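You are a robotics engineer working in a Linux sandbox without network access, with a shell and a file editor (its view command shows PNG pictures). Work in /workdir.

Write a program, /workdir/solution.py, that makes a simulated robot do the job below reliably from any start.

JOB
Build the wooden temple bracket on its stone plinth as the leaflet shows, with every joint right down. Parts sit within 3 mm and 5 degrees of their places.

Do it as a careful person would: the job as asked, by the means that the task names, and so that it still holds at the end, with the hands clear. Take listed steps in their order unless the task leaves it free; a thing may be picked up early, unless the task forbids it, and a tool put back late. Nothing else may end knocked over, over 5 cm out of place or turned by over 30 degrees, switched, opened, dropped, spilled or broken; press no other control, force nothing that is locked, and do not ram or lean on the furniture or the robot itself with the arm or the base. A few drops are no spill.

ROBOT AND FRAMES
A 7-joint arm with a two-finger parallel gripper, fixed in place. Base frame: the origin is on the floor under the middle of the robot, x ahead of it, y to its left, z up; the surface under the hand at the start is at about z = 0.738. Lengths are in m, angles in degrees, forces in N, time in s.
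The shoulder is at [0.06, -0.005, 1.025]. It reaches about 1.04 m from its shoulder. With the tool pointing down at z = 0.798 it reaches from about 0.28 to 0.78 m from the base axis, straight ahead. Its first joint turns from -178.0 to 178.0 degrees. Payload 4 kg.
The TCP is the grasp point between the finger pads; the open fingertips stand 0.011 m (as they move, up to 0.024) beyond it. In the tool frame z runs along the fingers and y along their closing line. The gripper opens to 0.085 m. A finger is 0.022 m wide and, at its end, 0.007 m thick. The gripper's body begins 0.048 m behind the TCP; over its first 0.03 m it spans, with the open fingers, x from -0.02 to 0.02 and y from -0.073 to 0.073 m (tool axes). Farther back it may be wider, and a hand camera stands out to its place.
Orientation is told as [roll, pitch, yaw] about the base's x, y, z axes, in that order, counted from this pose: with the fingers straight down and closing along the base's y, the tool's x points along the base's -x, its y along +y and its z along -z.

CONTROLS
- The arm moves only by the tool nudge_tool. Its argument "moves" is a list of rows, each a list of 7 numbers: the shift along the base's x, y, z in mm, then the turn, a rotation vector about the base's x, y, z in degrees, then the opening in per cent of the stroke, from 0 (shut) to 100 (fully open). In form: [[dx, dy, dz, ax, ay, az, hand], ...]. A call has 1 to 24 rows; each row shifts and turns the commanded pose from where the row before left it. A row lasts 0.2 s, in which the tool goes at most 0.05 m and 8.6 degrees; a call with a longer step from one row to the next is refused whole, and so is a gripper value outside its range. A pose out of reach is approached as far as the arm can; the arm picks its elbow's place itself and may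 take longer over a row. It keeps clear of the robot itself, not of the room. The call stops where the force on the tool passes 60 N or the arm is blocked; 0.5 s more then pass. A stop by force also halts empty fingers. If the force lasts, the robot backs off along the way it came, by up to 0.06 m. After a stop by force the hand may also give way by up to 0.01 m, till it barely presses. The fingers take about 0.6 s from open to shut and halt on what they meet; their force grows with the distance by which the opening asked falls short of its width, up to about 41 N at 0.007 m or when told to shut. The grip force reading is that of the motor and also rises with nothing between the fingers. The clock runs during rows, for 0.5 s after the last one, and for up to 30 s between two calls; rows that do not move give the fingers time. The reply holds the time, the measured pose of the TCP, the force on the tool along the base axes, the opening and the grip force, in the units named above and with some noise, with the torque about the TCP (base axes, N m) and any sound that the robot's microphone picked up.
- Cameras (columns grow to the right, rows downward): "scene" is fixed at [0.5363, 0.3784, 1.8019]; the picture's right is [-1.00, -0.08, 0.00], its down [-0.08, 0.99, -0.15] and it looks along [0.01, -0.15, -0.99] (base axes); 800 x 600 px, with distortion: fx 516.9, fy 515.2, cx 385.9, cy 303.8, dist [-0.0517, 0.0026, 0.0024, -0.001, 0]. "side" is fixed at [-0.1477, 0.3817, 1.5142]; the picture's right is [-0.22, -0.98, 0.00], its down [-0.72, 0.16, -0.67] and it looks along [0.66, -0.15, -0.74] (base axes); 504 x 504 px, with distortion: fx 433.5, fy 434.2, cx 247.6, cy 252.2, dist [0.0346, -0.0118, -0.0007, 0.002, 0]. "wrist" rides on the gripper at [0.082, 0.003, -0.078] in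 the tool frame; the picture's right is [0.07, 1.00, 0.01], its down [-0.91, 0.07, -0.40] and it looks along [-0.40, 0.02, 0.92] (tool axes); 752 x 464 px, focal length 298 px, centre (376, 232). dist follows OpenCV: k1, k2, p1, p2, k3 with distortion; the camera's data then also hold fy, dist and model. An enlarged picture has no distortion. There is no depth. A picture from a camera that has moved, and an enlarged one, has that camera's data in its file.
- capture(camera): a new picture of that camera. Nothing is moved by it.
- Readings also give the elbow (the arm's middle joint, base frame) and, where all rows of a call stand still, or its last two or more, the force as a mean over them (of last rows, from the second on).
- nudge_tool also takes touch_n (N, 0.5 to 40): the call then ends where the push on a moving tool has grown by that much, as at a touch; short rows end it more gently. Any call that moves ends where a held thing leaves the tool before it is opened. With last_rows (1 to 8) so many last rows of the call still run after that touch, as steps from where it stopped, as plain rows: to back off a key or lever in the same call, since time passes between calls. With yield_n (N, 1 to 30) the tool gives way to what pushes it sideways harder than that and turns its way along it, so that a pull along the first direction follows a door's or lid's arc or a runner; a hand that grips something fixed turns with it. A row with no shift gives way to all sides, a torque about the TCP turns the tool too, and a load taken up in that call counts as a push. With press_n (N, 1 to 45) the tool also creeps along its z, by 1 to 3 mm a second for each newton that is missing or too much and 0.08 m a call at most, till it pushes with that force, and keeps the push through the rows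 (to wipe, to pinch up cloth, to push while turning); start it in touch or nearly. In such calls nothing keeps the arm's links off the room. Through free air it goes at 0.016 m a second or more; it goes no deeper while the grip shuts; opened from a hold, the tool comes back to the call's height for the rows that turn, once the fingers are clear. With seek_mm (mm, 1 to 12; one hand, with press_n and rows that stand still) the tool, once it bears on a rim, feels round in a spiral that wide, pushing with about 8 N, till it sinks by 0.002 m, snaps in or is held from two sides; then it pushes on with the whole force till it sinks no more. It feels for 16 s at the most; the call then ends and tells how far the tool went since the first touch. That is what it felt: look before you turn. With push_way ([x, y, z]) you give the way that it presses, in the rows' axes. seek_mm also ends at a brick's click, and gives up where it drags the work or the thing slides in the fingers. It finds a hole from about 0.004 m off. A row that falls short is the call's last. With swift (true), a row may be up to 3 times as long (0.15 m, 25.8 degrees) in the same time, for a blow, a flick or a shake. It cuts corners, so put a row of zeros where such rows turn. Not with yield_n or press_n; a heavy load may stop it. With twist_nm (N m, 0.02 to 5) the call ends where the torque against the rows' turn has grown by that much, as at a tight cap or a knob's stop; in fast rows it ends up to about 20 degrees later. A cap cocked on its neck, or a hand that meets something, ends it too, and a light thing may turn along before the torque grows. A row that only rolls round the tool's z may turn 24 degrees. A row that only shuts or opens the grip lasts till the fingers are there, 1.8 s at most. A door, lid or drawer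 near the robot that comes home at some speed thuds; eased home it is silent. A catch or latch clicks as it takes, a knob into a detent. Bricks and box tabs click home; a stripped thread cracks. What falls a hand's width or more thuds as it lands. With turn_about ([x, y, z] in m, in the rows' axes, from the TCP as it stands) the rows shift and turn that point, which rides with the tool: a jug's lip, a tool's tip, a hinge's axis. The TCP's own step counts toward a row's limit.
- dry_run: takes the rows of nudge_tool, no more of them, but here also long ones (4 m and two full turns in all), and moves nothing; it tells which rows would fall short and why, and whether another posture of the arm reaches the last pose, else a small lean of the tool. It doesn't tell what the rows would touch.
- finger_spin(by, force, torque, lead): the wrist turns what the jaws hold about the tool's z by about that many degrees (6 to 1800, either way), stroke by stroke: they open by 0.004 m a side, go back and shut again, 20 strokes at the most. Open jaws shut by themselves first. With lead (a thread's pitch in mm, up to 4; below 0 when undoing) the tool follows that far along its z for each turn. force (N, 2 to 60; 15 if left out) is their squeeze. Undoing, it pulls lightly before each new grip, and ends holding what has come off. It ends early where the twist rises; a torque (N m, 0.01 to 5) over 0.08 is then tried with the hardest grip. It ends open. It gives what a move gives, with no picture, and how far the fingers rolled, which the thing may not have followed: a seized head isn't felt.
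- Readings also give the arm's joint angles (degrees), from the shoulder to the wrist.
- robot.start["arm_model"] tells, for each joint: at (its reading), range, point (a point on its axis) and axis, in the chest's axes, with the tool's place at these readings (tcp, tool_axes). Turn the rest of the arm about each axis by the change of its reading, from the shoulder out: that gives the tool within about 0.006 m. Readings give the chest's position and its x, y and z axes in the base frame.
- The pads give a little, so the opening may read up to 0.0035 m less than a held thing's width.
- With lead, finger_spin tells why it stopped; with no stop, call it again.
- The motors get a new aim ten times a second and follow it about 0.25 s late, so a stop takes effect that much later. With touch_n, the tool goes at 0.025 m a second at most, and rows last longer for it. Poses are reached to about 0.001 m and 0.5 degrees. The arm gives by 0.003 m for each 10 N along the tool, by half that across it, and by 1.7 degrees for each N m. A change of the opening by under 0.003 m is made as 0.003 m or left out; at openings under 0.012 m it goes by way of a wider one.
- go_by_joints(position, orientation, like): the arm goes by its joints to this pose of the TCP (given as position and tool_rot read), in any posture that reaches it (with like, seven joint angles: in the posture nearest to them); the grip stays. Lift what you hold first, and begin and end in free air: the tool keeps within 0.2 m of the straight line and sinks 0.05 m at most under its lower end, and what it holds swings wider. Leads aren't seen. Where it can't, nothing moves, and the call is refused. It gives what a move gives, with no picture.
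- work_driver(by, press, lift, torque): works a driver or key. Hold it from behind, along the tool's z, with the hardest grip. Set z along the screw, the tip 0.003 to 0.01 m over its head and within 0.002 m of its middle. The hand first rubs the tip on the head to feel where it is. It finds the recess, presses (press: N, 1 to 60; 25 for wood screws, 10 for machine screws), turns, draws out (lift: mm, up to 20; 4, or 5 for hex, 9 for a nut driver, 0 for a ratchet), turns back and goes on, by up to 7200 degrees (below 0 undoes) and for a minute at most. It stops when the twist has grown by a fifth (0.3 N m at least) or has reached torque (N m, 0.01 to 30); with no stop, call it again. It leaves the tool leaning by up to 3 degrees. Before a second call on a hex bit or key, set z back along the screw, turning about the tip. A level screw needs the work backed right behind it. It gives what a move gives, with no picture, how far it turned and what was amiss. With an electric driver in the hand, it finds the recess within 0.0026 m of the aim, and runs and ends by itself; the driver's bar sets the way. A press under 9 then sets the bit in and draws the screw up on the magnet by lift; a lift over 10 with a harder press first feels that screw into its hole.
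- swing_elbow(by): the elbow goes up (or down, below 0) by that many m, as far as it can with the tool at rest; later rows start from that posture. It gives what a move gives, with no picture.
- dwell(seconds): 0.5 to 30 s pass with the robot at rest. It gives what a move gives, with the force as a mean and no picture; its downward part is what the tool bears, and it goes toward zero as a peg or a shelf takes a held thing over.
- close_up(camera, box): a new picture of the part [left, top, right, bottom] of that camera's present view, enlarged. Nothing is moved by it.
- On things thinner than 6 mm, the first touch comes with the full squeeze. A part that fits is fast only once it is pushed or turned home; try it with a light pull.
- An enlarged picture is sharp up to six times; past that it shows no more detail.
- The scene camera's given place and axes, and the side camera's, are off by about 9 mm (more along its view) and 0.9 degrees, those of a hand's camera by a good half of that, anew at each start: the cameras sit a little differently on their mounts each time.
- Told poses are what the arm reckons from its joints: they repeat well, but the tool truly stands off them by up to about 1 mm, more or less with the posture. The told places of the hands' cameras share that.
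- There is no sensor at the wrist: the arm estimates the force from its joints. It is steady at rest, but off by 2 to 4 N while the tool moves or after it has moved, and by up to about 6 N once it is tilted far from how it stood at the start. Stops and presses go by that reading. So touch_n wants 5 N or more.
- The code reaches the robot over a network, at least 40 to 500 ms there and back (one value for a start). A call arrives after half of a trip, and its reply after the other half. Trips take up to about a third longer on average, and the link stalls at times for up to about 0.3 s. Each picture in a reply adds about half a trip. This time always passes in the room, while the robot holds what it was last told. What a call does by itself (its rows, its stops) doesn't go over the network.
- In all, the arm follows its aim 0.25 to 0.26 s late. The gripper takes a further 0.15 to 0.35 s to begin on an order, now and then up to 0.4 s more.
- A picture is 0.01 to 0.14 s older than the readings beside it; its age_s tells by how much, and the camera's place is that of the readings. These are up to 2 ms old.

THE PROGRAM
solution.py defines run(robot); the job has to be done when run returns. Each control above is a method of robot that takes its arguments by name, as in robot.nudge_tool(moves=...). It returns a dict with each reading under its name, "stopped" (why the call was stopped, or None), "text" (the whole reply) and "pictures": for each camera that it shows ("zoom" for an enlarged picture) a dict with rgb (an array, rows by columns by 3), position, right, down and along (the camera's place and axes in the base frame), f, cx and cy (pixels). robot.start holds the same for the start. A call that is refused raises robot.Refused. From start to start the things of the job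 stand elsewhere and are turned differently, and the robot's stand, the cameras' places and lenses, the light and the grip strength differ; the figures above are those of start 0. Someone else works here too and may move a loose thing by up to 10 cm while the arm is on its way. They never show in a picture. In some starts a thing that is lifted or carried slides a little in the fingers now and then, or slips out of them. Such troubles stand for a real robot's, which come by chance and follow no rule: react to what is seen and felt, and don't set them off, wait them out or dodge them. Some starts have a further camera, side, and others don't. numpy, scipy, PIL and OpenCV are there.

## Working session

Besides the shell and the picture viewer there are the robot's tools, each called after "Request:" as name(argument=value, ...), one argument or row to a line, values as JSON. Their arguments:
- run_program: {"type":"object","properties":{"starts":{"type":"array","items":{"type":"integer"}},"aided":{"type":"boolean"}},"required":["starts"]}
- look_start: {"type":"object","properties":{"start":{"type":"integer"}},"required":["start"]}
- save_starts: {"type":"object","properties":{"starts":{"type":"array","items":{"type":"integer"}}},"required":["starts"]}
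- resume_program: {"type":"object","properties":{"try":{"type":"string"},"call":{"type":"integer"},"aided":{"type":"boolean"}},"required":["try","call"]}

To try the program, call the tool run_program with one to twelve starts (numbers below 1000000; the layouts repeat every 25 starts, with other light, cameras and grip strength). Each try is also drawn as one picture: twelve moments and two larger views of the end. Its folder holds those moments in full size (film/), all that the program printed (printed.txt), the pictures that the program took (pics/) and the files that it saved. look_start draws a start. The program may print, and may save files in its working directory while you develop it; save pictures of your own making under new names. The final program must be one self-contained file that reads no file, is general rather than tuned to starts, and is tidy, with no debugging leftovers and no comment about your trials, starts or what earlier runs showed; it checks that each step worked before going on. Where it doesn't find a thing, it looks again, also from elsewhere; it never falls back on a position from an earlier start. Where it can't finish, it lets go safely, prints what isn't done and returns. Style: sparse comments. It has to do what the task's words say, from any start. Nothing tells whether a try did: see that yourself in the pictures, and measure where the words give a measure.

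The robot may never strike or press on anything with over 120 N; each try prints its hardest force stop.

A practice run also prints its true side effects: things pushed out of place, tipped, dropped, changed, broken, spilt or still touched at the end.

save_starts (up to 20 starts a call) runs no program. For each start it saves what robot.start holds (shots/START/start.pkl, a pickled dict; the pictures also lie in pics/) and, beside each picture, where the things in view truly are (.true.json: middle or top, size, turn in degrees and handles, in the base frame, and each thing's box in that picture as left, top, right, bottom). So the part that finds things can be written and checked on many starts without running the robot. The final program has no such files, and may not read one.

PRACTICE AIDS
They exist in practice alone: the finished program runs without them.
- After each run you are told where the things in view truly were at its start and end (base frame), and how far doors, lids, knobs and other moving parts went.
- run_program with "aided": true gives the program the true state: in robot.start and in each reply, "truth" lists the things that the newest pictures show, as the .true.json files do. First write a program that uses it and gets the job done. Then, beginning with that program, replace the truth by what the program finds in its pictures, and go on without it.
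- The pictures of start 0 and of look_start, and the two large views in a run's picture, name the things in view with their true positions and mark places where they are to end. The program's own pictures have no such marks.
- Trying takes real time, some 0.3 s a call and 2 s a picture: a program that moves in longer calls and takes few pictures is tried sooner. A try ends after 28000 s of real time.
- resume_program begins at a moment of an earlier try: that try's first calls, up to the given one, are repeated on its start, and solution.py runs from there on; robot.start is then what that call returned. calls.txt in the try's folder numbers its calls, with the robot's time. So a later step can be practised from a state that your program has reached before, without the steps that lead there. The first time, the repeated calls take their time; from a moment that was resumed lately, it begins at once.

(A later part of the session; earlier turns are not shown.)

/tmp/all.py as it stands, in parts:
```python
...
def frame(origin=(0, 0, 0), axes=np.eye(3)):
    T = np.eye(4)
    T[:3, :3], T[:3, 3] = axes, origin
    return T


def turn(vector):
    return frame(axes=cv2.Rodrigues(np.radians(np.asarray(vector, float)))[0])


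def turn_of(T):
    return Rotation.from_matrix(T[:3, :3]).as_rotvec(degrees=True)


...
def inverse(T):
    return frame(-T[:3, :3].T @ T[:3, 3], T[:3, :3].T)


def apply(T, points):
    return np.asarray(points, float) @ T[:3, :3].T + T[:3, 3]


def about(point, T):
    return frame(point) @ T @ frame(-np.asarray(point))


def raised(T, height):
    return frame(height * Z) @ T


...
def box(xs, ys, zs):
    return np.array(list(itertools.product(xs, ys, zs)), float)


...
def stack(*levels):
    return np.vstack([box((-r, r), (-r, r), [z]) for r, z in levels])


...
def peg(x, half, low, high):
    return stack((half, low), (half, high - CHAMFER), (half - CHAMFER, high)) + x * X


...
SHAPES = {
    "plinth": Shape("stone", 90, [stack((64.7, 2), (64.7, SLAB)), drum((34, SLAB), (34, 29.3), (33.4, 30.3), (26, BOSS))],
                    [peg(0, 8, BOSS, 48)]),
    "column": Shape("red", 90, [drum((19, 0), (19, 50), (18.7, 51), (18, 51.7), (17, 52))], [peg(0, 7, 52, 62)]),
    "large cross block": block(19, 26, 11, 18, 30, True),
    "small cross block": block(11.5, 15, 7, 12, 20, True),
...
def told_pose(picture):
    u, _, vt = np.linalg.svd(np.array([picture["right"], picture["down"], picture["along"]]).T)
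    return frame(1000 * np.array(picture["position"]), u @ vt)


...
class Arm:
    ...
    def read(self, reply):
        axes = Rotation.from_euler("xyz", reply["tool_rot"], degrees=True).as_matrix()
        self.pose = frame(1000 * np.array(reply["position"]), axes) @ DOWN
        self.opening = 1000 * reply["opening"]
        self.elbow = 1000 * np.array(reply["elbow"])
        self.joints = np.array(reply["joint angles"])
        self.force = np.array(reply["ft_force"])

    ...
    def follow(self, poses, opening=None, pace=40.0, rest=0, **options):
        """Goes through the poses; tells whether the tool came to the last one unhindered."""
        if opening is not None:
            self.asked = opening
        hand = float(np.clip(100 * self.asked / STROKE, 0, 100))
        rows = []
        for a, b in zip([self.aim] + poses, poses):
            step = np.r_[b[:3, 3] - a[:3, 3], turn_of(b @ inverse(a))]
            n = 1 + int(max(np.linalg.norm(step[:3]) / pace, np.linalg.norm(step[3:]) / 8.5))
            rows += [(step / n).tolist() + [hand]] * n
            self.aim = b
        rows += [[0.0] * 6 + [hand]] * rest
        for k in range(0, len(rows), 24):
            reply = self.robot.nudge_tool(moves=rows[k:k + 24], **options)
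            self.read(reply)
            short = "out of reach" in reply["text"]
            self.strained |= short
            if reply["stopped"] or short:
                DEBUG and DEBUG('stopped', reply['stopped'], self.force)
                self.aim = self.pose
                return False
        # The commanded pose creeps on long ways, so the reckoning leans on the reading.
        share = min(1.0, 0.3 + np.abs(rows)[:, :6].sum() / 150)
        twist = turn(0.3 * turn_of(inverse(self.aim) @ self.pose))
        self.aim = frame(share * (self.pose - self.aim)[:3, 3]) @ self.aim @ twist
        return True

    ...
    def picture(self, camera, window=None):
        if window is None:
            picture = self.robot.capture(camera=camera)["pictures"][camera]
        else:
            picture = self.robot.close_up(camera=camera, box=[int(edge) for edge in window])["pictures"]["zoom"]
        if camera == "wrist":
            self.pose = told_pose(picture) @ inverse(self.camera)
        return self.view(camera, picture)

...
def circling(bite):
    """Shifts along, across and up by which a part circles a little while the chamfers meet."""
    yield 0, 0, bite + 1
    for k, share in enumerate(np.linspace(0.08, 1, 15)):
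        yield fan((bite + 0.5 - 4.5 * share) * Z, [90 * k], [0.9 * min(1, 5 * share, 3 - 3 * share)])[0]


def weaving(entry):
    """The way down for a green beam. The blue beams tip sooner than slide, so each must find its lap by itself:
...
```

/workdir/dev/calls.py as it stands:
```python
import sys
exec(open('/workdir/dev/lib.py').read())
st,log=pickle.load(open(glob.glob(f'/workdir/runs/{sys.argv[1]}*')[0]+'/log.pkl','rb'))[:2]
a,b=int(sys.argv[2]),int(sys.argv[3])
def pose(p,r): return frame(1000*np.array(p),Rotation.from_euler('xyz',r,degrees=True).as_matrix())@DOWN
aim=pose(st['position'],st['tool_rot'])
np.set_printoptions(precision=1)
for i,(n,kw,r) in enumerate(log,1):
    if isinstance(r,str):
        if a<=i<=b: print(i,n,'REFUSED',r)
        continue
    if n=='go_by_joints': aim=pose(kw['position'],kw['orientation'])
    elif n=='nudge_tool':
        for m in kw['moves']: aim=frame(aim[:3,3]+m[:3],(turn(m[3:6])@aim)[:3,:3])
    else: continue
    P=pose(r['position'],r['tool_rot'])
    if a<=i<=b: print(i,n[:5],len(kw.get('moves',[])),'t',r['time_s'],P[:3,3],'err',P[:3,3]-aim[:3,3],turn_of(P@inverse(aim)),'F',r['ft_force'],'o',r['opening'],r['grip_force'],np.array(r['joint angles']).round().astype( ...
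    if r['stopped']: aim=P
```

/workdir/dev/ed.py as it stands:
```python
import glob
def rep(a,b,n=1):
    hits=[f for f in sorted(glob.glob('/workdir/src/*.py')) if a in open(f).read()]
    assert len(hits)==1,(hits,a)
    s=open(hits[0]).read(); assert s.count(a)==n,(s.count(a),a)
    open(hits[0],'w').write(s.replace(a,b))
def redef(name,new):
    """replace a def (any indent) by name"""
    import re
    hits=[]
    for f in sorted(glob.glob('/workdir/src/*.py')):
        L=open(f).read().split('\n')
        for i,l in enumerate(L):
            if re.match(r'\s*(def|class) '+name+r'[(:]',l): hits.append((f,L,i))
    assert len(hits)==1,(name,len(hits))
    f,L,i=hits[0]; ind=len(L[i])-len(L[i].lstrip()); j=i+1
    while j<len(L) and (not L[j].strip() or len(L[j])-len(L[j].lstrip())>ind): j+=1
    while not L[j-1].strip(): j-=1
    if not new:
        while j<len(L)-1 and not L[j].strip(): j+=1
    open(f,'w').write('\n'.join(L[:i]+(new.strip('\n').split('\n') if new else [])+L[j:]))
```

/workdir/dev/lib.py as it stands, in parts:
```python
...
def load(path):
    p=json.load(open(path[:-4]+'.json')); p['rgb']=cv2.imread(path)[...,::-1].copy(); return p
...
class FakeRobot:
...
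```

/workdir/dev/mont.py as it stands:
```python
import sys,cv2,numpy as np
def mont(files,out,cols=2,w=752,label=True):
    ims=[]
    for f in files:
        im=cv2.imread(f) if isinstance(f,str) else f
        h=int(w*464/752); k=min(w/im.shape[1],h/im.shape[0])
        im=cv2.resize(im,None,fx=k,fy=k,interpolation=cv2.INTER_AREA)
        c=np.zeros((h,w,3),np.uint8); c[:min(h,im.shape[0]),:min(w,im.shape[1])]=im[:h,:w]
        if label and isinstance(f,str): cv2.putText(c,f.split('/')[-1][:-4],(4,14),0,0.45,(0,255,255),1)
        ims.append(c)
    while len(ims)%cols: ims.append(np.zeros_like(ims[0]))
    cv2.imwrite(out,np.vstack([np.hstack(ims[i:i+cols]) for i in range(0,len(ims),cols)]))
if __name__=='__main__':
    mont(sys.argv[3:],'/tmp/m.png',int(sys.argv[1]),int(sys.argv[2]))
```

Request:
resume_program(
  try="026_start41",
  call=403,
)

```text
start 41: the program ran to its end; ended at 833 s after 216 calls; force stops 0; side effects: wj rail green0 is still touched; picture: runs/028_start41/film.png
truly, at the start (base frame, m): stone plinth middle [0.609, 0.301, 0.762], turned -48.0 degrees; round column middle [0.868, -0.045, 0.769], turned 31.0 degrees; large cross block middle [0.672, 0.129, 0.752], turned -66.0 degrees; short blue arm middle [0.246, 0.302, 0.752], turned -64.0 degrees; short green arm middle [0.345, 0.182, 0.752], turned 151.0 degrees; grooved block middle [0.513, 0.12, 0.747], turned 169.0 degrees; grooved block middle [0.598, 0.083, 0.747], turned 38.0 degrees; grooved block middle [0.767, -0.053, 0.747], turned 91.0 degrees; grooved block middle [0.668, 0.031, 0.747], turned 128.0 degrees; small cross block middle [0.535, 0.168, 0.747], turned 82.0 degrees; long blue arm middle [0.283, 0.435, 0.752], turned -146.0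 degrees; long green arm middle [0.441, 0.362, 0.752], turned 43.0 degrees; grooved block middle [0.683, -0.095, 0.747], turned 62.0 degrees; grooved block middle [0.439, 0.113, 0.747], turned -98.0 degrees; grooved block middle [0.732, 0.205, 0.747], turned -80.0 degrees; grooved block middle [0.757, 0.131, 0.747], turned 23.0 degrees
truly, at the end (base frame, m): stone plinth middle [0.609, 0.301, 0.762], turned -48.0 degrees; round column middle [0.609, 0.301, 0.805], turned 132.0 degrees; large cross block middle [0.609, 0.301, 0.843], turned -137.0 degrees; short blue arm middle [0.609, 0.302, 0.862], turned 133.0 degrees; short green arm middle [0.609, 0.301, 0.862], turned -137.0 degrees; grooved block middle [0.578, 0.335, 0.882], turned -47.0 degrees; grooved block middle [0.642, 0.332, 0.882], turned -137.0 degrees; grooved block middle [0.671, 0.36, 0.92], turned 132.0 degrees; grooved block middle [0.549, 0.365, 0.92], turned -138.0 degrees; small cross block middle [0.608, 0.301, 0.882], turned 43.0 degrees; long blue arm middle [0.608, 0.301, 0.9], turned -47.0 degrees; long green arm middle [0.608, 0.301, 0.9], turned 43.0 degrees; grooved block middle [0.544, 0.242, 0.92], turned -48.0 degrees; grooved block middle [0.667, 0.238, 0.92], turned 43.0 degrees; grooved block middle [0.639, 0.268, 0.882], turned 133.0 degrees; grooved block middle [0.575, 0.271, 0.882], turned 43.0 degrees
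```

```bash
cd /workdir; grep -E "TRIAL|TROUBLE" runs/028_start41/debug.txt | cut -c21-170 | sed -E 's/([0-9]\.[0-9])[0-9]/\1/g; s/ +/ /g; s/\[[^]]*\]$//'
```

```text
along 1.6(0.1,0.0) 1.5(0.3,0.0) 1.5(0.3,0.0) 0.9(1.1,0.1) 0.9(0.6,0.0) -0.5(0.4,0.0) -2.1(0.8,0.0) -1.7(0.5,0.0) -0.2(0.7,0.0) -0.7(0.5,0.0) 0.4(0.8,0
across 1.5(0.4,0.0) 1.3(0.2,0.1) 0.2(0.3,0.1) -0.6(0.4,0.1) -0.4(0.4,0.1) -2.3(0.8,0.1) -2.0(0.5,0.1) -2.1(0.5,0.1) -2.1(0.5,0.1) -2.1(0.5,0.1) -0.6(0
z 2.3(0.2,0.1) 1.9(0.3,0.1) 0.2(0.4,0.1) 0.3(0.3,0.1) 0.4(0.4,0.1) -0.6(0.3,0.1) -1.9(0.3,0.1) -1.7(0.3,0.1) -0.9(0.4,0.1) -1.0(0.4,0.1) -0.2(0.5,0.1)
yaw 1.8(0.2,0.0) 1.6(0.2,0.0) 0.6(0.4,0.0) 0.6(0.4,0.0) -0.4(0.6,0.1) -1.2(0.8,0.1) -2.4(0.8,0.1) -2.2(0.5,0.1) -1.2(0.3,0.1) -1.2(0.3,0.1) -0.4(0.3,0
START is [ 0.9 -0.2 24.8] -0.2 blue al -1.3 out 0.2 up -4.7 pitch 0.5 q 0.9 
[ 0. 5.3 22.1] is [ 0.7 4.7 21.8] -0.3 blue al -1.2 out -4.4 up -2.9 pitch 2.0 q 0.8 
[ 0. 2.7 20.9] is [ 0.9 3. 21.3 ] 0.2 blue al -1.3 out -1.9 up -0.8 pitch 1.3 q 0.9 
[ 0. 5.3 19.7] is [ 0.9 4.8 20.7] 0.2 blue al -1.2 out -3.8 up -0.5 pitch 1.8 q 0.9 
[ 0. 2.7 18.5] is [ 0.6 2.6 19.4] -0.2 blue al -0.5 out -1.7 up -2.3 pitch 3.4 q 0.9 
[ 0.6 5.3 17.3] is [ 1.3 5.6 17.9] -0.2 blue al -0.7 out -5.1 up 1.5 pitch 2.0 q 0.9 
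[ 1.2 2.7 17.1] is [ 2. 3.0 17.5] 0.2 blue al -0.8 out -1.9 up 2.8 pitch 0.9 q 0.9 
[ 1.8 5.3 17.1] is [ 1.9 5.1 17.2] 0.2 blue al -0.8 out -3.9 up 2.5 pitch 1.3 q 0.9 
[ 1.8 2.7 17.1] is [ 2.6 3.2 17.3 ] -0.2 blue al -0.8 out -1.8 up 1.7 pitch 2.2 q 0.9 
[ 0. 5.3 17.1] is [ 0.7 5.1 17.4 ] -0.2 blue al -0.1 out -4.5 up 2.8 pitch 1.1 q 0.9 
[-0.6 2.7 17.1] is [-0.3 2.4 17.8] -0.1 blue al 0.0 out -1.8 up 1.5 pitch 1.7 q 0.9 
[-1.2 5.3 17.1] is [-0.3 4.8 17.3] 0.3 blue al 0.0 out -3.7 up 2.8 pitch 0.9 q 0.9 
[-1.8 2.7 17.1] is [-0.8 3.0 17.6] 0.2 blue al -0.0 out -1.9 up 2.3 pitch 1.2 q 0.9 
[-1.8 5.3 17.1] is [-1.5 5.2 17.2] -0.2 blue al 0.2 out -4.8 up 1.9 pitch 2.2 q 0.9 
[ 0.3 2.7 17.1] is [ 0.9 2.5 17.9] -0.2 blue al -0.7 out -1.8 up 2.1 pitch 1.2 q 0.9 
[ 0. 4. 10.5] is [ 1.2 3.9 10.7] -0.2 blue al -0.7 out -3.3 up 8.9 pitch 1.8 q 0.8 
[0. 2.5 8.8] is [0.8 2.3 9.5] 0.1 blue al -0.1 out -0.9 up 10.5 pitch 1.4 q 0.9 
[0. 1.2 7.5] is [0.7 0.8 8.8] 0.1 blue al -0.1 out 0.8 up 10.2 pitch 2.7 q 0.9 
[ 0. -1.3 7.0] is [ 0.8 -0.9 7.9] 0.1 blue al -0.3 out 0.3 up 13.5 pitch 0.5 q 0.9 
[0. 1.2 6.5] is [0.5 0.6 7.0] 0.0 blue al -0.4 out -0.2 up 13.8 pitch 0.6 q 0.9 
[ 0. -1. 5.8] is [ 0.2 -0.6 6.9] 0.1 blue al -0.0 out 0.5 up 13.6 pitch 1.8 q 0.9 
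[0. 0.6 5.0] is [1.2 0. 5.5] 0.0 blue al -0.4 out 0.2 up 14.7 pitch 2.0 q 0.9 
[0. 0. 4.5] is [0.9 0.1 5.4 ] 0.1 blue al -0.3 out -0.0 up 15.2 pitch 0.6 q 0.8 
DOWN is [ 0.9 -0.0 0.2] 0.1 blue al -0.4 out 0.1 up 20.1 pitch 0.8 q 0.8 
START is [ 0.9 -0.2 24.7] -0.1 blue al 0.7 out 0.7 up -3.7 pitch 0.3 q 1.0 
[ 0. 5.3 22.1] is [ 0.1 4.8 22.6] -0.1 blue al 1.5 out -4.3 up -2.3 pitch 1.1 q 0.9 
[ 0. 2.7 20.9] is [ 0.5 2.5 21.2] -0.1 blue al 1.1 out -1.7 up -1.0 pitch 1.4 q 1.0 
[ 0. 5.3 19.7] is [ 0.8 5.3 20.3] -0.1 blue al 0.3 out -4.5 up 0.1 pitch 1.7 q 0.9 
[ 0. 2.7 18.5] is [ 0.5 2.2 19.4] -0.1 blue al -0.3 out -1.6 up 1.6 pitch 1.0 q 0.9 
[ 0.6 5.3 17.3] is [ 1.0 4.8 18.0] 0.2 blue al -0.5 out -4.1 up 2.6 pitch 0.5 q 0.9 
[ 1.2 2.7 17.1] is [ 1.8 2.8 18. ] 0.2 blue al -0.6 out -1.4 up 2.5 pitch 0.7 q 0.9 
[ 1.8 5.3 17.1] is [ 2.4 4.7 17.1] 0.2 blue al -0.8 out -3.6 up 3.4 pitch 0.7 q 0.9 
[ 1.8 2.7 17.1] is [ 2.9 2.4 17.6] 0.2 blue al -0.8 out -1.3 up 3.3 pitch 0.4 q 0.9 
[ 0. 5.3 17.1] is [ 0.6 4.6 18.1 ] -0.2 blue al -0.0 out -4.3 up 2.0 pitch 1.6 q 0.9 
[-0.6 2.7 17.1] is [ 0.0 2.4 17.6] -0.2 blue al 0.1 out -1.9 up 2.5 pitch 1.6 q 0.9 
[-1.2 5.3 17.1] is [-0.2 5.1 17.7] -0.2 blue al -0.0 out -4.5 up 2.2 pitch 1.7 q 0.9 
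[-1.8 2.7 17.1] is [-1.2 2.8 17.4] 0.2 blue al 0.2 out -1.8 up 3.1 pitch 1.0 q 0.9 
[-1.8 5.3 17.1] is [-1.1 4.8 17.5] 0.2 blue al 0.1 out -3.8 up 2.5 pitch 1.6 q 0.9 
[ 0.3 2.7 17.1] is [ 0.9 2.7 17.0] 0.2 blue al -0.6 out -1.4 up 3.2 pitch 1.1 q 0.9 
[ 0. 4. 10.5] is [ 1.0 4.0 11.0] -0.2 blue al -0.2 out -3.3 up 9.1 pitch 1.2 q 0.9 
[0. 2.5 8.8] is [0.7 2.6 9.7] -0.2 blue al -0.1 out -1.8 up 10.3 pitch 0.8 q 0.9 
[0. 1.2 7.5] is [0.8 1.0 7.8] -0.2 blue al 0.1 out -0.3 up 12.9 pitch 0.5 q 0.9 
[ 0. -1.3 7.0] is [ 1.0 -1.0 7.8] 0.1 blue al -0.2 out 0.2 up 13.2 pitch 0.7 q 0.9 
[0. 1.2 6.5] is [0.4 0.9 6.8 ] 0.2 blue al -0.2 out -0.1 up 13.3 pitch 1.2 q 0.9 
[ 0. -1. 5.8] is [ 0.8 -0.6 6.4] 0.2 blue al -0.1 out 0.1 up 15.0 pitch 0.0 q 0.9 
[0. 0.6 5.0] is [0.5 0.3 4.7] 0.2 blue al -0.3 out 0.1 up 15.1 pitch 2.1 q 0.9 
[0. 0. 4.5] is [ 0.5 -0.2 6.1] -0.2 blue al 0.1 out 0.3 up 14.9 pitch 1.1 q 0.9 
DOWN is [ 0.3 -0.2 0.2] -0.2 blue al -0.1 out 0.4 up 20.5 pitch 1.6 q 0.9 
START is [ 0.9 0.2 24.5] -0.1 blue al -1.9 out -0.5 up -6.0 pitch 2.3 q 0.9 
[ 0. 5.3 22.1] is [ 1.4 4.6 22.2] -0.0 blue al -2.0 out -5.2 up -2.6 pitch 1.9 q 0.9 
[ 0. 2.7 20.9] is [ 0.9 3.0 21.6 ] -0.0 blue al -1.6 out -3.6 up -1.4 pitch 1.2 q 0.9 
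[ 0. 5.3 19.7] is [ 0.9 4.6 20.5] -0.0 blue al -1.3 out -4.8 up -1.2 pitch 2.5 q 0.9 
[ 0. 2.7 18.5] is [ 0.4 2.0 19.4 ] -0.0 blue al -0.1 out -2.6 up 1.4 pitch 0.5 q 0.9 
[ 0.6 5.3 17.3] is [ 1.3 5.2 17.8] -0.0 blue al -0.6 out -5.4 up 2.1 pitch 1.7 q 0.9 
[ 1.2 2.7 17.1] is [ 1.8 2.6 18. ] -0.0 blue al -0.7 out -1.8 up -1.9 pitch 4.1 q 0.9 
[ 1.8 5.3 17.1] is [ 2.6 4.8 17.1] -0.0 blue al -0.8 out -5.5 up 2.5 pitch 1.6 q 0.9 
[ 1.8 2.7 17.1] is [ 2.5 2.9 17.8] -0.0 blue al -0.6 out -3.2 up 1.9 pitch 1.2 q 0.9 
[ 0. 5.3 17.1] is [ 1.3 5.1 17.1 ] -0.0 blue al -0.6 out -5.1 up 1.8 pitch 3.1 q 0.9 
[-0.6 2.7 17.1] is [-0.1 2.3 17.4 ] -0.0 blue al -0.1 out -2.9 up 4.0 pitch 0.2 q 0.9 
[-1.2 5.3 17.1] is [-0.8 5.2 17.3] -0.0 blue al 0.1 out -5.8 up 2.5 pitch 1.8 q 0.9 
[-1.8 2.7 17.1] is [-0.9 2.1 18.2] -0.0 blue al -0.0 out -1.7 up -0.3 pitch 2.9 q 0.9 
[-1.8 5.3 17.1] is [-0.9 5.5 17.7 ] -0.0 blue al -0.5 out -5.2 up -0.6 pitch 3.9 q 0.9 
[ 0.3 2.7 17.1] is [ 1.0 2.6 18.0] -0.0 blue al -0.6 out -3.1 up 3.1 pitch 0.6 q 0.9 
[ 0. 4. 10.5] is [ 0.8 3.2 11.1 ] -0.0 blue al -0.2 out -3.7 up 9.2 pitch 1.5 q 0.9 
[0. 2.5 8.8] is [0.3 2.0 9.7] -0.0 blue al -0.4 out -1.1 up 6.8 pitch 3.9 q 0.9 
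[0. 1.2 7.5] is [0.7 1.3 8.3] -0.0 blue al -0.4 out -0.8 up 10.5 pitch 2.5 q 0.9 
[ 0. -1.3 7.0] is [ 1.2 -1.3 7.3] 0.0 blue al 0.0 out 0.2 up 13.2 pitch 1.0 q 0.9 
[0. 1.2 6.5] is [0.5 0.7 6.9] 0.0 blue al 0.1 out -0.2 up 13.8 pitch 0.5 q 0.9 
[ 0. -1. 5.8] is [ 0.2 -1.0 6.5] 0.0 blue al 0.0 out 0.2 up 15.0 pitch 0.7 q 0.9 
[0. 0.6 5.0] is [0.3 0.3 5.2] 0.0 blue al 0.1 out -0.1 up 15.4 pitch 0.9 q 0.9 
[0. 0. 4.5] is [0.4 0.2 5.3] 0.0 blue al 0.0 out 0.1 up 14.7 pitch 1.9 q 0.9 
DOWN is [ 1.2 -0.1 0.4] 0.0 blue al -0.1 out 0.2 up 19.9 pitch 1.7 q 0.9 
```

```bash
cd /workdir/dev; cat > t7.py <<'E'
from lib import *
for d,a in (('028_start41',460),('026_start32',60),('026_start28',60)):
    st,log,_=pickle.load(open(f'/workdir/runs/{d}/log.pkl','rb'))
    arm=Arm(FakeRobot(st)); D=[]
    for n,(nm,kw,r) in enumerate(log,1):
        if isinstance(r,str): continue
        if nm=='nudge_tool': arm.read(r)
        if n>a and kw.get('camera')=='wrist':
            p=told_pose(list(r['pictures'].values())[0])@inverse(arm.camera); T=inverse(arm.pose)@p
            D.append(np.r_[T[:3,3],turn_of(T)])
    print(d,np.mean(D,0),np.std(D,0))
E
python t7.py; python calls.py 028_start41 458 476 | cut -c1-120
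```

```text
028_start41 [-0.45 -0.12 -0.5   0.01 -0.32  0.02] [0.17 0.16 0.2  0.04 0.03 0.03]
026_start32 [-0.16 -0.01 -0.11  0.03  0.04 -0.06] [0.17 0.18 0.18 0.05 0.05 0.03]
026_start28 [ 0.12  0.06 -0.34 -0.04 -0.04 -0.03] [0.17 0.16 0.17 0.04 0.04 0.03]
458 nudge 1 t 725.0 [681.9 251.  985.4] err [-0.2  0.2  0.2] [-0.5  0.  -0.1] F [4.3, 0.0, -2.4] o 0.0188 37.9 [20 42  1
459 nudge 1 t 725.9 [681.8 251.1 985.4] err [-0.3  0.3  0.2] [-0.5  0.  -0.3] F [4.5, 0.1, -2.3] o 0.0188 37.8 [20 42  1
460 nudge 1 t 726.6 [681.8 251.1 985.2] err [-0.3  0.3 -0. ] [-0.5  0.  -0.2] F [3.0, -0.6, -1.8] o 0.0188 37.4 [19 42  
461 nudge 5 t 728.3 [681.8 251.1 992.8] err [-0.2  0.2 -0.4] [-0.5  0.  -0.1] F [3.7, 0.8, -1.6] o 0.0188 37.6 [19 42  1
463 nudge 1 t 729.4 [680.8 251.5 986. ] err [-1.1  0.2 -0. ] [-0.4 -0.1 -0.3] F [1.4, 1.4, -2.4] o 0.0188 36.7 [19 42  1
464 nudge 2 t 730.4 [681.6 251.6 981.7] err [-0.6  0.2  0.6] [-0.4 -0.1 -0.3] F [2.3, 1.0, -1.5] o 0.0188 37.7 [19 42  1
467 nudge 2 t 731.8 [684.7 248.2 978.7] err [-1.1  0.6 -0.4] [-0.2 -0.3 -0.5] F [1.4, 2.6, 0.5] o 0.0188 37.5 [19 43  1 
469 nudge 2 t 733.0 [683.6 249.8 977.8] err [-0.7  0.4 -0.4] [-0.5  0.2 -0.1] F [3.8, 0.7, 0.0] o 0.0188 38.0 [19 43  1 
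471 nudge 2 t 734.2 [684.9 248.  977.3] err [-1.1  0.4  0.2] [-0.6  0.3  0. ] F [2.0, 2.1, -0.6] o 0.0188 37.6 [19 44  1
473 nudge 2 t 735.4 [683.5 249.7 976. ] err [-0.8  0.2  0.2] [-0.6 -0.1 -0.4] F [2.9, -0.9, -1.3] o 0.0188 37.5 [19 43  
475 nudge 2 t 736.6 [685.  247.3 974.7] err [-0.7  0.1  0.1] [-0.6 -0.2 -0.5] F [1.7, 0.0, -0.7] o 0.0188 38.0 [19 43  1
```

```bash
cd /workdir/dev; cat > e.py <<'E'
from ed import *
rep('''            self.pose = told_pose(picture) @ inverse(self.camera)
''','''            self.camera = toward(self.camera, inverse(self.pose) @ told_pose(picture), 0.12, 0.12)
            self.pose = told_pose(picture) @ inverse(self.camera)
''')
rep('''        share = min(1.0, 0.3 + np.abs(rows)[:, :6].sum() / 150)
        twist = turn(0.3 * turn_of(inverse(self.aim) @ self.pose))
        self.aim = frame(share * (self.pose - self.aim)[:3, 3]) @ self.aim @ twist
''','''        self.aim = toward(self.aim, self.pose, min(1.0, 0.3 + np.abs(rows)[:, :6].sum() / 150), 0.3)
''')
rep('''def raised(T, height):''','''def toward(a, b, shift_share, turn_share):
    return frame(shift_share * (b - a)[:3, 3]) @ a @ turn(turn_share * turn_of(inverse(a) @ b))


def raised(T, height):''')
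E
python e.py
cat > lapsim.py <<'E'
"""my own toy model of the first green beam's laps, from my measured shapes"""
from lib import *
import mujoco
def meshes(name,solids):
    return ''.join(f'<mesh name="{name}{i}" vertex="{" ".join("%.6f"%v for v in (s/1000).ravel())}"/>' for i,s in enumerate(solids)), ''.join(f'<geom type="mesh" mesh="{name}{i}"/>' for i in range(len(solids)))
wall=np.array([(r,s*r,z) for r,z in ((5.5,0),(4.3,1.2),(4.3,7),(15,7),(11.5,0)) for s in (1,-1)])
blk=[apply(turn(a*Z),wall) for a in (0,90,180,270)]+[stack((15,7),(15,12))]+SHAPES['grooved block'].solids[1:]
A={n:meshes(n,s) for n,s in (('k',blk),('b',SHAPES['blue beam'].solids),('g',SHAPES['green beam'].solids),('a',[box((-9,9),(-15,15),(-10,0)),peg(0,4,0,6)]))}
def model(mu):
    body=''
    for i,(x,y,yaw) in enumerate(((0,.082,0),(0,-.082,0),(.082,0,90))):
        body+=f'<body pos="{x} {y} -0.012" euler="0 0 {yaw}">{A["a"][1]}</body><body pos="{x} {y} -0.012" euler="0 0 {yaw}"><freejoint/>{A["k"][1]}</body>'
    for y in (.082,-.082): body+=f'<body pos="0 {y} 0"><freejoint/>{A["b"][1]}</body>'
    body+=f'''<body pos=".082 0 0" gravcomp="1"><inertial pos="0 0 0" mass="1" diaginertia=".01 .01 .01"/><joint name="x" type="slide" axis="1 0 0" damping="300"/><joint name="y" type="slide" axis="0 1 0" damping="300"/><joint name="z" type="slide" axis="0 0 1" damping="200"/><joint name="w" pos="0 .03 0" axis="0 0 1" damping="1.5"/><body euler="0 0 90" gravcomp="1">{A["g"][1]}</body></body>'''
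    return mujoco.MjModel.from_xml_string(f'''<mujoco><option timestep="0.002" cone="elliptic" impratio="10" integrator="implicitfast"/><default><geom density="600" friction="{mu} 0.005 0.0001" solref="0.004 1" solimp="0.95 0.99 0.0005"/></default>
    <asset>{"".join(a[0] for a in A.values())}</asset><worldbody>{body}</worldbody><actuator><position joint="x" kp="6700"/><position joint="y" kp="6700"/><position joint="z" kp="3300"/><position joint="w" kp="34"/></actuator></mujoco>''')
M={}
def trial(way,mu,seed,k=1.0,verbose=False):
    m=M.get(mu) or M.setdefault(mu,model(mu)); d=mujoco.MjData(m); rng=np.random.default_rng(seed)
    for i in range(2):
        yaw=np.radians(rng.normal()*0.45*k); q=[np.cos(yaw/2),0,0,np.sin(yaw/2)]
        d.qpos[7*i+3:7*i+7]=q; j=7*(3+i); d.qpos[j+3:j+7]=q; d.qpos[j]+=rng.normal()*0.0006*k
    bias=rng.normal(size=4)*(0.4,0.5,0.6,0.2)*k
    rows=[np.r_[0,0,23.,0]]
    for w in list(way)+[(0,0,1),(0,0,0),(0,0,0)]:
        b=np.r_[w[1],w[0],w[2],w[3] if len(w)>3 else 0]; a=rows[-1]; n=1+int(np.linalg.norm((b-a)[:3])/3)
        rows+=list(np.linspace(a,b,2*n+1)[1:])
    sc=np.array([1e-3,1e-3,1e-3,np.pi/180]); dead=np.array([.5,.5,.5,.15])
    real=rows[0].copy(); f=real.copy(); d.qpos[35:]=(real+bias)*sc; noise=np.zeros(4)
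    for n,r in enumerate(rows+rows[-1:]*4):
        noise=0.7*noise+0.7*rng.normal(size=4)*(0.22,0.22,0.25,0.15)
        for _ in range(10):
            f+=(r-f)*0.01/0.1; real=np.clip(real,f-dead,f+dead); c=real+bias+noise; c[2]=max(c[2],0); d.ctrl[:]=c*sc
            mujoco.mj_step(m,d,5)
        if verbose and n%2==0: print(r,d.qpos[35:]/sc,*laps(d))
    return laps(d)
def laps(d):
    res=[]; x,y,z,w=d.qpos[35:]; g=frame((82+1000*x,1000*y,1000*z))@about((0,30,0),turn(np.degrees(w)*Z))
    for i,s in ((3,1),(4,-1)):
        q=d.qpos[7*i:7*i+7]; T=frame(1000*q[:3],Rotation.from_quat(q[[4,5,6,3]]).as_matrix())
        res.append(np.r_[apply(inverse(g)@T,(82,0,20))-(0,82*s,0),turn_of(T)[1:]])
    return res
def ok(res): return all(r[2]>18 for r in res)
def bench(named,mus=(0.35,0.6,0.9),n=20,k=1.0):
    from multiprocessing import Pool
    with Pool(2) as p:
        for name,way in named.items():
            way=list(way); t=time.time()
            R=[[ok(r) for r in p.starmap(trial,[(way,mu,s,k) for s in range(n)])] for mu in mus]
            print(name,len(way),[sum(r) for r in R],'of',n,[[i for i in range(n) if not r[i]][:5] for r in R],'%.0fs'%(time.time()-t),flush=True)
if __name__=='__main__':
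    bench({'plain':[],'S0':circling(10),'S1':weaving(20)})
E
timeout 550 python lapsim.py
```

```text
plain 0 [14, 6, 1] of 20 [[4, 5, 6, 7, 11], [2, 3, 4, 5, 6], [0, 1, 2, 3, 4]] 5s
S0 16 [20, 17, 8] of 20 [[], [2, 6, 13], [0, 1, 2, 5, 6]] 10s
S1 43 [20, 18, 14] of 20 [[], [2, 13], [0, 2, 4, 9, 13]] 22s
```

```bash
cd /workdir/dev; cat > t7.py <<'E'
from lapsim import *
import io,contextlib
np.set_printoptions(precision=1)
for mu,s in ((0.6,2),(0.9,4)):
    f=io.StringIO()
    with contextlib.redirect_stdout(f): trial(weaving(20),mu,s,verbose=True)
    L=f.getvalue().splitlines(); print(mu,s); print('\n'.join(L[4:30:5]+L[30:50:2]))
E
python t7.py | sed -E 's/ +/ /g'
```

```text
0.6 2
[ 2.7 0. 19.8 0. ] [ 4.4 0.9 20.4 -0. ] [-4.8 -0.8 -0.3 -0.1 0.1] [-5.9 -1.2 -0.2 -0.1 -0.2]
[ 4. 0.3 16.8 0. ] [ 4.2 0.7 17.6 0. ] [-4.5 -0.2 2.4 -0. 0.3] [-5.6 -0.2 2.5 -0.1 0.4]
[ 5.3 1.8 16. 0. ] [ 4.9 1.8 16.6 0.2] [-5. -0.4 3.4 0. 0.9] [-6.5 -0.4 3.4 0. 0.9]
[ 4. -0.3 16. 0. ] [ 4.9 0.9 16.2 -0. ] [-5.2 0.1 3.7 0.1 0.7] [-6.1 0.1 3.8 -0. 0.8]
[ 2.7 -1.8 16. 0. ] [ 4.5 -0.9 16.7 0.1] [-4.7 0.4 3.4 -0. -0.3] [-5.9 0.4 3.3 -0. -0.3]
[ 3. 0.2 14.5 0. ] [ 4. 0.5 15.3 0.1] [-4.1 -0.3 4.7 0. 0.1] [-5.4 -0.3 4.8 -0. 0.2]
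[ 3.4 0.1 13. 0. ] [ 4.1 0.4 13.8 0.1] [-4.2 -0.2 6.2 0. 0.1] [-5.4 -0.3 6.3 -0.1 0.2]
[ 4. 0. 10. 0.] [ 4.2 0.1 10.9 -0.2] [-4.5 0.1 9.2 -0. 0.1] [-5. 0.1 9.2 -0.1 0.2]
[2.5 0. 8.3 0. ] [ 3.8 0.3 9.4 -0.2] [-3.8 -0.2 10.1 0.4 0.2] [-4.3 -0.2 10.1 0.4 0.1]
[1.2 0. 7. 0. ] [2.5 0.2 7.9 0.3] [-1.4 -0.1 10.3 1.4 0.1] [-3.6 -0.1 10.3 1.5 0.1]
[-1.3 0. 6.5 0. ] [0.5 0.6 7.1 0. ] [ 0.1 -0.4 12.4 0.1 0.4] [-1. -0.3 10.8 1.7 0.3]
[1.2 0. 6. 0. ] [ 0.7 0.2 6.6 -0.1] [-0.2 0.2 13. 0.3 0.4] [-0.7 -0.3 11.1 1.9 0. ]
[-1. 0. 5.3 0. ] [0.9 0.3 5.9 0. ] [-0.1 0.2 14. 0.1 0.3] [-0.8 -0.3 11.1 2.5 0.1]
[0.6 0. 4.5 0. ] [0.9 0.2 5.2 0.1] [-0. 0.3 14.6 0.1 0.3] [-0.7 -0.1 11.2 2.9 0.1]
[0. 0. 4. 0.] [ 0.8 -0.1 4.5 0.1] [-0. 0.2 15.5 0. 0.1] [-0.4 0.1 11.5 3.2 0. ]
[0. 0. 1. 0.] [0.9 0.2 2.3 0.1] [-0.1 -0.1 17.7 0. 0.1] [-0.1 -0.1 12.5 4.2 0.1]
0.9 4
[ 2.7 0. 19.8 0. ] [ 3.2 -0.1 20. 0. ] [-3.3 -0.3 0.1 -0. -0.3] [-2.8 1.2 -0.1 0. 0.7]
[ 4. 0.3 16.8 0. ] [ 2.5 0.1 17.2 0.2] [-2.4 -0.1 2.8 0. -0. ] [-2.6 0.3 2.8 0. 0.2]
[ 5.3 1.8 16. 0. ] [ 3.8 1.1 16.2 0.2] [-3.7 -0.3 3.8 0. 0.5] [-3.8 -0.3 3.7 0. 0.5]
[ 4. -0.3 16. 0. ] [ 3.8 0.3 16.3 -0. ] [-3.8 0.2 3.7 -0. 0.4] [-3.3 0.2 3.6 0. 0.3]
[ 2.7 -1.8 16. 0. ] [ 3. -0.9 16.3 -0.2] [-3.3 0.3 3.8 -0. -0.5] [-2.2 0.3 3.7 -0. -0.4]
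[ 3. 0.2 14.5 0. ] [ 2.9 -0.3 15.5 -0.1] [-3.1 -0.2 4.4 0.1 -0.5] [-2.2 -0.2 4.3 0.1 -0.4]
[ 3.4 0.1 13. 0. ] [ 2.9 -0.2 14.3 0. ] [-2.9 -0.2 5.7 0. -0.5] [-2.4 -0.2 5.6 0.1 -0.4]
[ 4. 0. 10. 0.] [ 2.9 -0.3 11.7 0. ] [-2.9 -0. 8.2 0.1 -0.4] [-2.4 -0.1 8.3 -0. -0.3]
[2.5 0. 8.3 0. ] [ 2.9 -0.3 9.3 -0.1] [-2.9 -0. 10.1 0.4 -0.4] [-1.9 -0.1 10.1 0.4 -0.3]
[1.2 0. 7. 0. ] [ 1.8 -0.1 7.9 0.2] [-1. -0.2 10.6 1.2 -0.4] [-0.9 -0.2 10.7 1. -0.2]
[-1.3 0. 6.5 0. ] [-0.6 -0.5 7. -0.1] [ 0.2 0. 12.9 0.1 -0.4] [ 0.3 0.1 12.8 0.2 -0.2]
[1.2 0. 6. 0. ] [-0.3 -0.3 6.2 0. ] [-0.3 0.1 13.9 -0. -0.2] [-0.3 0.2 13.3 0.2 0. ]
[-1. 0. 5.3 0. ] [-0.5 -0.1 5.7 -0. ] [-0.1 -0.1 14.3 -0. -0.2] [-0.1 -0. 14.4 -0.1 0. ]
[0.6 0. 4.5 0. ] [-0.8 -0.2 4.9 -0. ] [ 0.2 0. 15. 0. -0.2] [ 0.2 0.1 15.2 -0.1 0. ]
[0. 0. 4. 0.] [-0.7 -0.3 4. -0.2] [-0. 0.1 16.1 -0.1 -0.1] [ 0.3 0.2 15.6 0.3 0.1]
[0. 0. 1. 0.] [-0.6 -0.9 1.8 -0. ] [ 0.1 0.2 18. 0.1 -0.5] [ 0.3 0.1 15.3 2.4 -0.6]
```

```bash
cd /workdir/dev; cat > t7.py <<'E'
from lapsim import *
def W(out=4.5,ya=1.3,alongs=(0,0,0,0,1,1.8,0,-1,-1.8,0.3),B=((7,1.5),(6,-1.5),(5,1.2),(4,-1),(3,0.7),(2,-0.6),(1,0.5),(0.5,-0.4),(0,0)),sub=2):
    way=[(a,out,20+max(1-1.5*k,-4),ya*(-1)**k) for k,a in enumerate(alongs)]
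    way+=[(0,out,10.5,0),(0,0,8,0)]+[(0,0,z,y) for z,y in B]
    return [p for a,b in zip(way,way[1:]) for p in np.linspace(a,b,sub,endpoint=False)]+way[-1:]
if __name__=='__main__':
  bench({'Y1':W(),'Y1 sub1':W(sub=1),'noA':W(out=0,alongs=(0,0,0,0)),'nosweep':W(alongs=(0,0,0,0,0)),
   'wide':W(B=((7,2),(6,-2),(5,1.5),(4,-1),(3,0.7),(2,-0.6),(1,0.5),(0.5,-0.4),(0,0))),
   'keep':W(B=((7,1.5),(6,-1.5),(5,1.5),(4,-1.2),(3,1),(2,-1),(1,1),(0.3,-.8),(0.3,.6),(0.3,-0.4),(0,0))),
   },n=30,k=1.2)
E
timeout 570 python t7.py
```

```text
Y1 41 [29, 27, 27] of 30 [[13], [4, 13, 26], [13, 21, 26]] 33s
Y1 sub1 21 [30, 28, 25] of 30 [[], [13, 26], [2, 11, 13, 23, 26]] 19s
noA 29 [28, 26, 23] of 30 [[6, 13], [6, 13, 20, 28], [6, 13, 20, 23, 24]] 24s
nosweep 31 [29, 28, 27] of 30 [[13], [13, 26], [6, 13, 26]] 26s
wide 41 [29, 27, 27] of 30 [[13], [4, 13, 26], [13, 21, 26]] 34s
keep 45 [29, 27, 28] of 30 [[13], [4, 13, 26], [13, 21]] 39s
```

```bash
cd /workdir/dev; cat > t8.py <<'E'
from t7 import *
import io,contextlib
np.set_printoptions(precision=1)
for mu,s in ((0.6,13),(0.6,26),(0.6,4)):
    f=io.StringIO()
    with contextlib.redirect_stdout(f): trial(W(),mu,s,1.2,verbose=True)
    L=f.getvalue().splitlines(); print(mu,s); print('\n'.join(L[2:24:7]+L[25:42:2]))
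E
python t8.py | sed -E 's/ +/ /g'
```

```text
0.6 13
[ 4.5 0. 21. 1.3] [ 3.8 0.4 23.6 1.1] [-5.1 1.1 -3.4 -0.1 1. ] [-5.9 0.4 -3.7 0. 0.5]
[ 4.5 0.5 16.2 0. ] [ 4.8 0. 17.8 -0.5] [-7.3 0. 2.4 -0.1 0.2] [-3.8 0.2 2.1 0.1 0.1]
[ 4.5 -1. 16. -1.3] [ 4.8 -0.1 17.9 -0.7] [-7.8 0.1 2.2 -0. 0. ] [-3.5 0.1 2.2 -0. 0.1]
[2.2 0. 9.2 0. ] [ 3.9 0.1 12.3 -0.2] [-6.5 -0.1 7.8 -0.1 0. ] [-3.5 -0.1 7.6 0.1 0.1]
[0. 0. 7.5 0.8] [ 1.3 -0.6 9.6 0.2] [-3.3 0.4 10.1 0.3 -0.2] [-1.4 0.3 10.1 0.3 -0.2]
[0. 0. 6.5 0. ] [ 1.5 -0.5 8.6 0.9] [-2.2 0.2 10.2 1. -0.2] [-2.2 0.2 10.2 1. -0.1]
[ 0. 0. 5.5 -0.1] [ 1. -0.1 7.6 -0.7] [-2.8 -0.3 10.3 1.6 -0.3] [-0. -0. 12.4 -0. -0.1]
[0. 0. 4.5 0.1] [ 1.1 -0.4 6.9 0.5] [-1.7 -0.1 10.4 2.2 -0.4] [-0.2 0.2 12.9 0.1 -0.1]
[ 0. 0. 3.5 -0.2] [ 0.9 -0.4 5.5 -0.3] [-1.9 -0.3 10.6 3.2 -0.5] [ 0.3 0.2 14.3 0.1 -0. ]
[0. 0. 2.5 0.1] [ 0.8 -0.1 4.7 0.1] [-1.1 -0.2 10.9 3.5 -0.2] [-0.3 0.1 15. 0.3 0.1]
[ 0. 0. 1.5 -0. ] [ 1.1 -0.4 3.7 -0.4] [-1.6 -0.1 10.8 4.5 -0.3] [ 0.3 0.2 16.3 0. -0. ]
[0. 0. 0.8 0. ] [1. 0.1 2.7 0. ] [-0.9 -0.2 11.3 4.8 -0. ] [-0.3 -0.1 17.2 0. 0.1]
[ 0. 0. 0.2 -0.2] [ 0.9 -0.5 2.4 -0.1] [-0.8 0.2 11.5 4.9 -0.2] [ 0.2 0.2 17.5 0.1 -0.1]
0.6 26
[ 4.5 0. 21. 1.3] [ 3.8 -0.2 21.4 0.7] [-5.4 -1.2 -1.2 -0.1 -1. ] [-4. 1.2 -1.5 0.1 0.6]
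[ 4.5 0.5 16.2 0. ] [ 4.7 -0.1 17.2 -0.7] [-7.5 -0.3 3. -0.1 -0.1] [-1.2 0.1 2.7 0.1 0. ]
[ 4.5 -1. 16. -1.3] [ 4.9 -0.6 16.3 -0.9] [-8.3 0. 3.8 -0.1 -0.1] [-1.1 0.2 3.5 0.1 -0.3]
[2.2 0. 9.2 0. ] [ 4.3 -0.3 10.2 -0.4] [-7.2 -0.3 9.9 -0.1 -0.3] [-1.3 -0.3 9.7 0.1 -0.4]
[0. 0. 7.5 0.8] [ 1.1 -0.5 8.1 0.2] [-2.7 -0.1 10.2 1.3 -0.3] [ 0. -0.2 11.5 0.3 -0.4]
[0. 0. 6.5 0. ] [ 1. -0.6 7.2 0.7] [-1.8 0.2 10.4 2. -0.2] [ 0.2 0. 12.5 0.2 -0.2]
[ 0. 0. 5.5 -0.1] [ 1.3 -0.8 6.1 -0.8] [-3.1 0.2 10.5 2.7 -0.3] [-0.2 0.2 13.9 0. -0.3]
[0. 0. 4.5 0.1] [ 1.5 -0.4 5.3 0.4] [-1.8 -0. 10.6 3.3 -0.2] [-0.2 0.2 14.3 0.3 0. ]
[ 0. 0. 3.5 -0.2] [ 1.3 -0.7 4.4 -0.6] [-2.3 0.2 10.7 3.9 -0.2] [-0.3 0. 15.6 0. -0.5]
[0. 0. 2.5 0.1] [ 1.1 -0.6 3.3 0.4] [-0.7 0.2 11.3 4.2 -0.2] [-0.2 0. 16.5 0.1 -0.3]
[ 0. 0. 1.5 -0. ] [ 1.2 -0.8 2.3 -0.3] [-1. 0.2 11.3 5.1 -0.2] [ 0.3 0.3 17.4 0.2 -0.2]
[0. 0. 0.8 0. ] [ 1.3 -0.8 1.5 -0. ] [-0.7 0.3 11.6 5.4 -0.2] [-0.1 0.3 18.4 0.1 -0.2]
[ 0. 0. 0.2 -0.2] [ 1.2 -0.9 1. -0.2] [-0.6 0.3 11.7 5.8 -0.3] [ 0.2 0.3 18.9 0.1 -0.2]
0.6 4
[ 4.5 0. 21. 1.3] [ 2.2 -0.2 21.5 0.9] [-1.5 -0.3 -1.4 -0. -0.4] [-3.5 1.5 -1.6 0.1 0.9]
[ 4.5 0.5 16.2 0. ] [ 2.9 0.1 16.4 -0.3] [-3.3 -0.1 3.6 -0. 0. ] [-0.9 0.1 3.5 0.1 0.2]
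[ 4.5 -1. 16. -1.3] [ 3.4 -0.6 16.2 -0.4] [-3.8 0.3 3.7 0.1 -0.2] [2.7 0.4 3.7 0.1 0. ]
[2.2 0. 9.2 0. ] [ 2.6 -0.2 9.8 -0.2] [-2.9 -0.1 10. 0.1 -0.2] [ 3.3 -0.1 9.9 0.2 -0. ]
[0. 0. 7.5 0.8] [-0.2 -0.6 8. 0.4] [ 0.2 0.2 11.9 0.1 -0.3] [ 5.8 -0. 9.5 1.9 -0.3]
[0. 0. 6.5 0. ] [-0.3 -0.2 6.9 0.8] [-0.2 -0.1 12.8 0.2 -0.1] [ 5.3 -0.4 9.3 2.9 -0.2]
[ 0. 0. 5.5 -0.1] [-0.1 -0.3 6.1 -0.8] [-0.2 -0.1 13.7 0.1 -0.3] [ 8.6 0.1 8.8 3.9 -0. ]
[0. 0. 4.5 0.1] [ 0.1 -0.3 5.5 0.6] [-0. -0.2 14.6 -0. -0.2] [ 5.7 -0.1 8.9 4.3 -0.1]
[ 0. 0. 3.5 -0.2] [-0.2 -0.4 4. -0.4] [-0.3 -0.3 15.8 0.2 -0.3] [ 8.4 0.1 8.2 5.9 -0. ]
[0. 0. 2.5 0.1] [-0.2 -0.3 3.1 0.4] [ 0.2 -0.2 16.7 0.2 -0.2] [ 7.1 -0.1 8.1 6.7 -0.1]
[ 0. 0. 1.5 -0. ] [-0.1 -0.4 1.8 -0.1] [-0.3 -0. 18.1 0.1 -0.1] [ 8.1 0.1 7.6 8.1 -0.1]
[0. 0. 0.8 0. ] [-0.3 -0.3 1. 0.1] [ 0. -0.1 19.1 -0.1 -0.1] [ 8.3 0.1 7.3 8.9 -0. ]
[ 0. 0. 0.2 -0.2] [-0.2 -0.4 0.4 -0.2] [-0.3 -0. 19.7 -0.1 -0.1] [ 9. 0.1 7. 9.5 -0. ]
```

```bash
cd /workdir/dev; sed -i 's/; a=rows\[-1\]; n=1+int/; b[0]-=30*np.radians(b[3]); a=rows[-1]; n=1+int/' lapsim.py; cat > t8.py <<'E'
from lapsim import *
def V(out=7,xa=1.5,ya=0,alongs=(0,0,0,0,0),B=((0,7,1.5),(0,6,-1.5),(0,5,1.5),(0,4,-1.2),(0,3,1),(0,2,-1),(0,1,1),(0,0.3,-.8),(0,0.3,.6),(0,0.3,-0.4),(0,0,0)),sub=2,top=(0.5,8.5)):
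    way=[(0,out,22,0)]+[(a,out+xa*(-1)**k,20+max(0.5-1.5*k,-4),ya*(-1)**k) for k,a in enumerate(alongs)]
    way+=[(0,4,11,0),(0,*top,0)]+[(0,x,z,y) for x,z,y in B]
    return [p for a,b in zip(way,way[1:]) for p in np.linspace(a,b,sub,endpoint=False)]+way[-1:]
def BB(xs,y0=1.8,y1=0.6,n=9,z0=7): return [(xs*(1-k/n),z0*(1-k/(n-1)),(y0+(y1-y0)*k/(n-1))*(-1)**k) for k in range(n)]+[(0,0,0)]
if __name__=='__main__':
  bench({'S0':circling(10),'V':V(),'V sweep':V(alongs=(0,0,0,0,1,1.8,0,-1,-1.8,0.3)),'V yawA':V(xa=0,ya=1.2),'in':V(B=BB(-0.7)),'in0':V(B=BB(0)),'in 2.3':V(B=BB(-0.7,2.3)),'in n7':V(B=BB(-0.7,n=7)),
   },n=40,k=1.2)
E
timeout 579 python t8.py
```

```text
S0 16 [36, 26, 10] of 40 [[6, 13, 21, 23], [2, 4, 6, 11, 13], [0, 1, 2, 4, 5]] 21s
V 37 [38, 38, 39] of 40 [[13, 23], [13, 28], [13]] 41s
V sweep 47 [38, 39, 40] of 40 [[13, 32], [13], []] 49s
V yawA 37 [38, 39, 39] of 40 [[6, 32], [6], [6]] 38s
in 35 [38, 39, 40] of 40 [[23, 32], [28], []] 37s
in0 35 [40, 39, 40] of 40 [[], [28], []] 37s
in 2.3 35 [40, 39, 39] of 40 [[], [28], [13]] 37s
in n7 31 [37, 37, 40] of 40 [[13, 23, 32], [6, 28, 32], []] 32s
```

```bash
cd /workdir/dev; python - <<'E'
s=open('lapsim.py').read()
s=s.replace("def model(mu):\n    body=''","def model(mu):\n    body=''; second=mu<0; mu=abs(mu)")
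s=s.replace("    return mujoco.MjModel","""    if second: body+=f'<body pos="-.082 0 -0.012" euler="0 0 90">{A["a"][1]}</body><body pos="-.082 0 -0.012" euler="0 0 90"><freejoint/>{A["k"][1]}</body><body pos="-.082 0 0" euler="0 0 90"><freejoint/>{A["g"][1]}</body>'
    return mujoco.MjModel""")
s=s.replace("d.qpos[35:]","d.qpos[35:39]")
s=s.replace("    bias=rng","""    if mu<0:
        rack,gy=np.radians(rng.normal(size=2)*(0.4,0.3)*k)
        for i,sg in ((0,1),(1,-1)):
            yaw=rack+np.radians(rng.uniform(-.2,.2)); q=[np.cos(yaw/2),0,0,np.sin(yaw/2)]
            d.qpos[7*i+3:7*i+7]=q; j=7*(3+i); d.qpos[j+3:j+7]=q; d.qpos[j]=-sg*.082*gy+rng.uniform(-2e-4,2e-4)
        q=[np.cos(gy/2+np.pi/4),0,0,np.sin(gy/2+np.pi/4)]; d.qpos[42:46]=q; d.qpos[49:53]=q; d.qpos[47]=-.082*rack
    bias=rng""")
s=s.replace("    return res\n","    if len(d.qpos)>39: res.append(np.r_[0,0,20-1000*max(d.qpos[48],d.qpos[41]+.012),0,0])\n    return res\n")
open('lapsim.py','w').write(s)
E
cat > t9.py <<'E'
from t8 import *
SW=(0,0,0,0,1,1.8,0,-1,-1.8,0.3)
bench({'S0':circling(10),'in0':V(B=BB(0)),'in0 1.2':V(B=BB(0,1.2,0.4)),'in0 sweep':V(alongs=SW,B=BB(0))},mus=(-.35,-.6,-.9),n=30,k=1.2)
bench({'in0':V(B=BB(0)),'in0 sweep':V(alongs=SW,B=BB(0)),'2.2 n11 sweep':V(alongs=SW,B=BB(0,2.2,0.6,11))},n=40,k=1.7)
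E
timeout 579 python t9.py
```

```text
S0 16 [28, 26, 25] of 30 [[4, 9], [4, 5, 9, 17], [4, 9, 14, 17, 23]] 33s
in0 35 [30, 30, 30] of 30 [[], [], []] 66s
in0 1.2 35 [30, 29, 29] of 30 [[], [14], [14]] 61s
in0 sweep 45 [29, 29, 29] of 30 [[22], [22], [22]] 85s
in0 35 [35, 32, 31] of 40 [[0, 13, 30, 32, 34], [0, 6, 13, 23, 26], [0, 6, 13, 14, 23]] 43s
in0 sweep 45 [36, 36, 34] of 40 [[13, 30, 32, 34], [13, 26, 32, 34], [6, 13, 23, 26, 32]] 52s
2.2 n11 sweep 49 [37, 35, 34] of 40 [[13, 32, 34], [13, 23, 26, 32, 34], [6, 13, 23, 26, 32]] 59s
```

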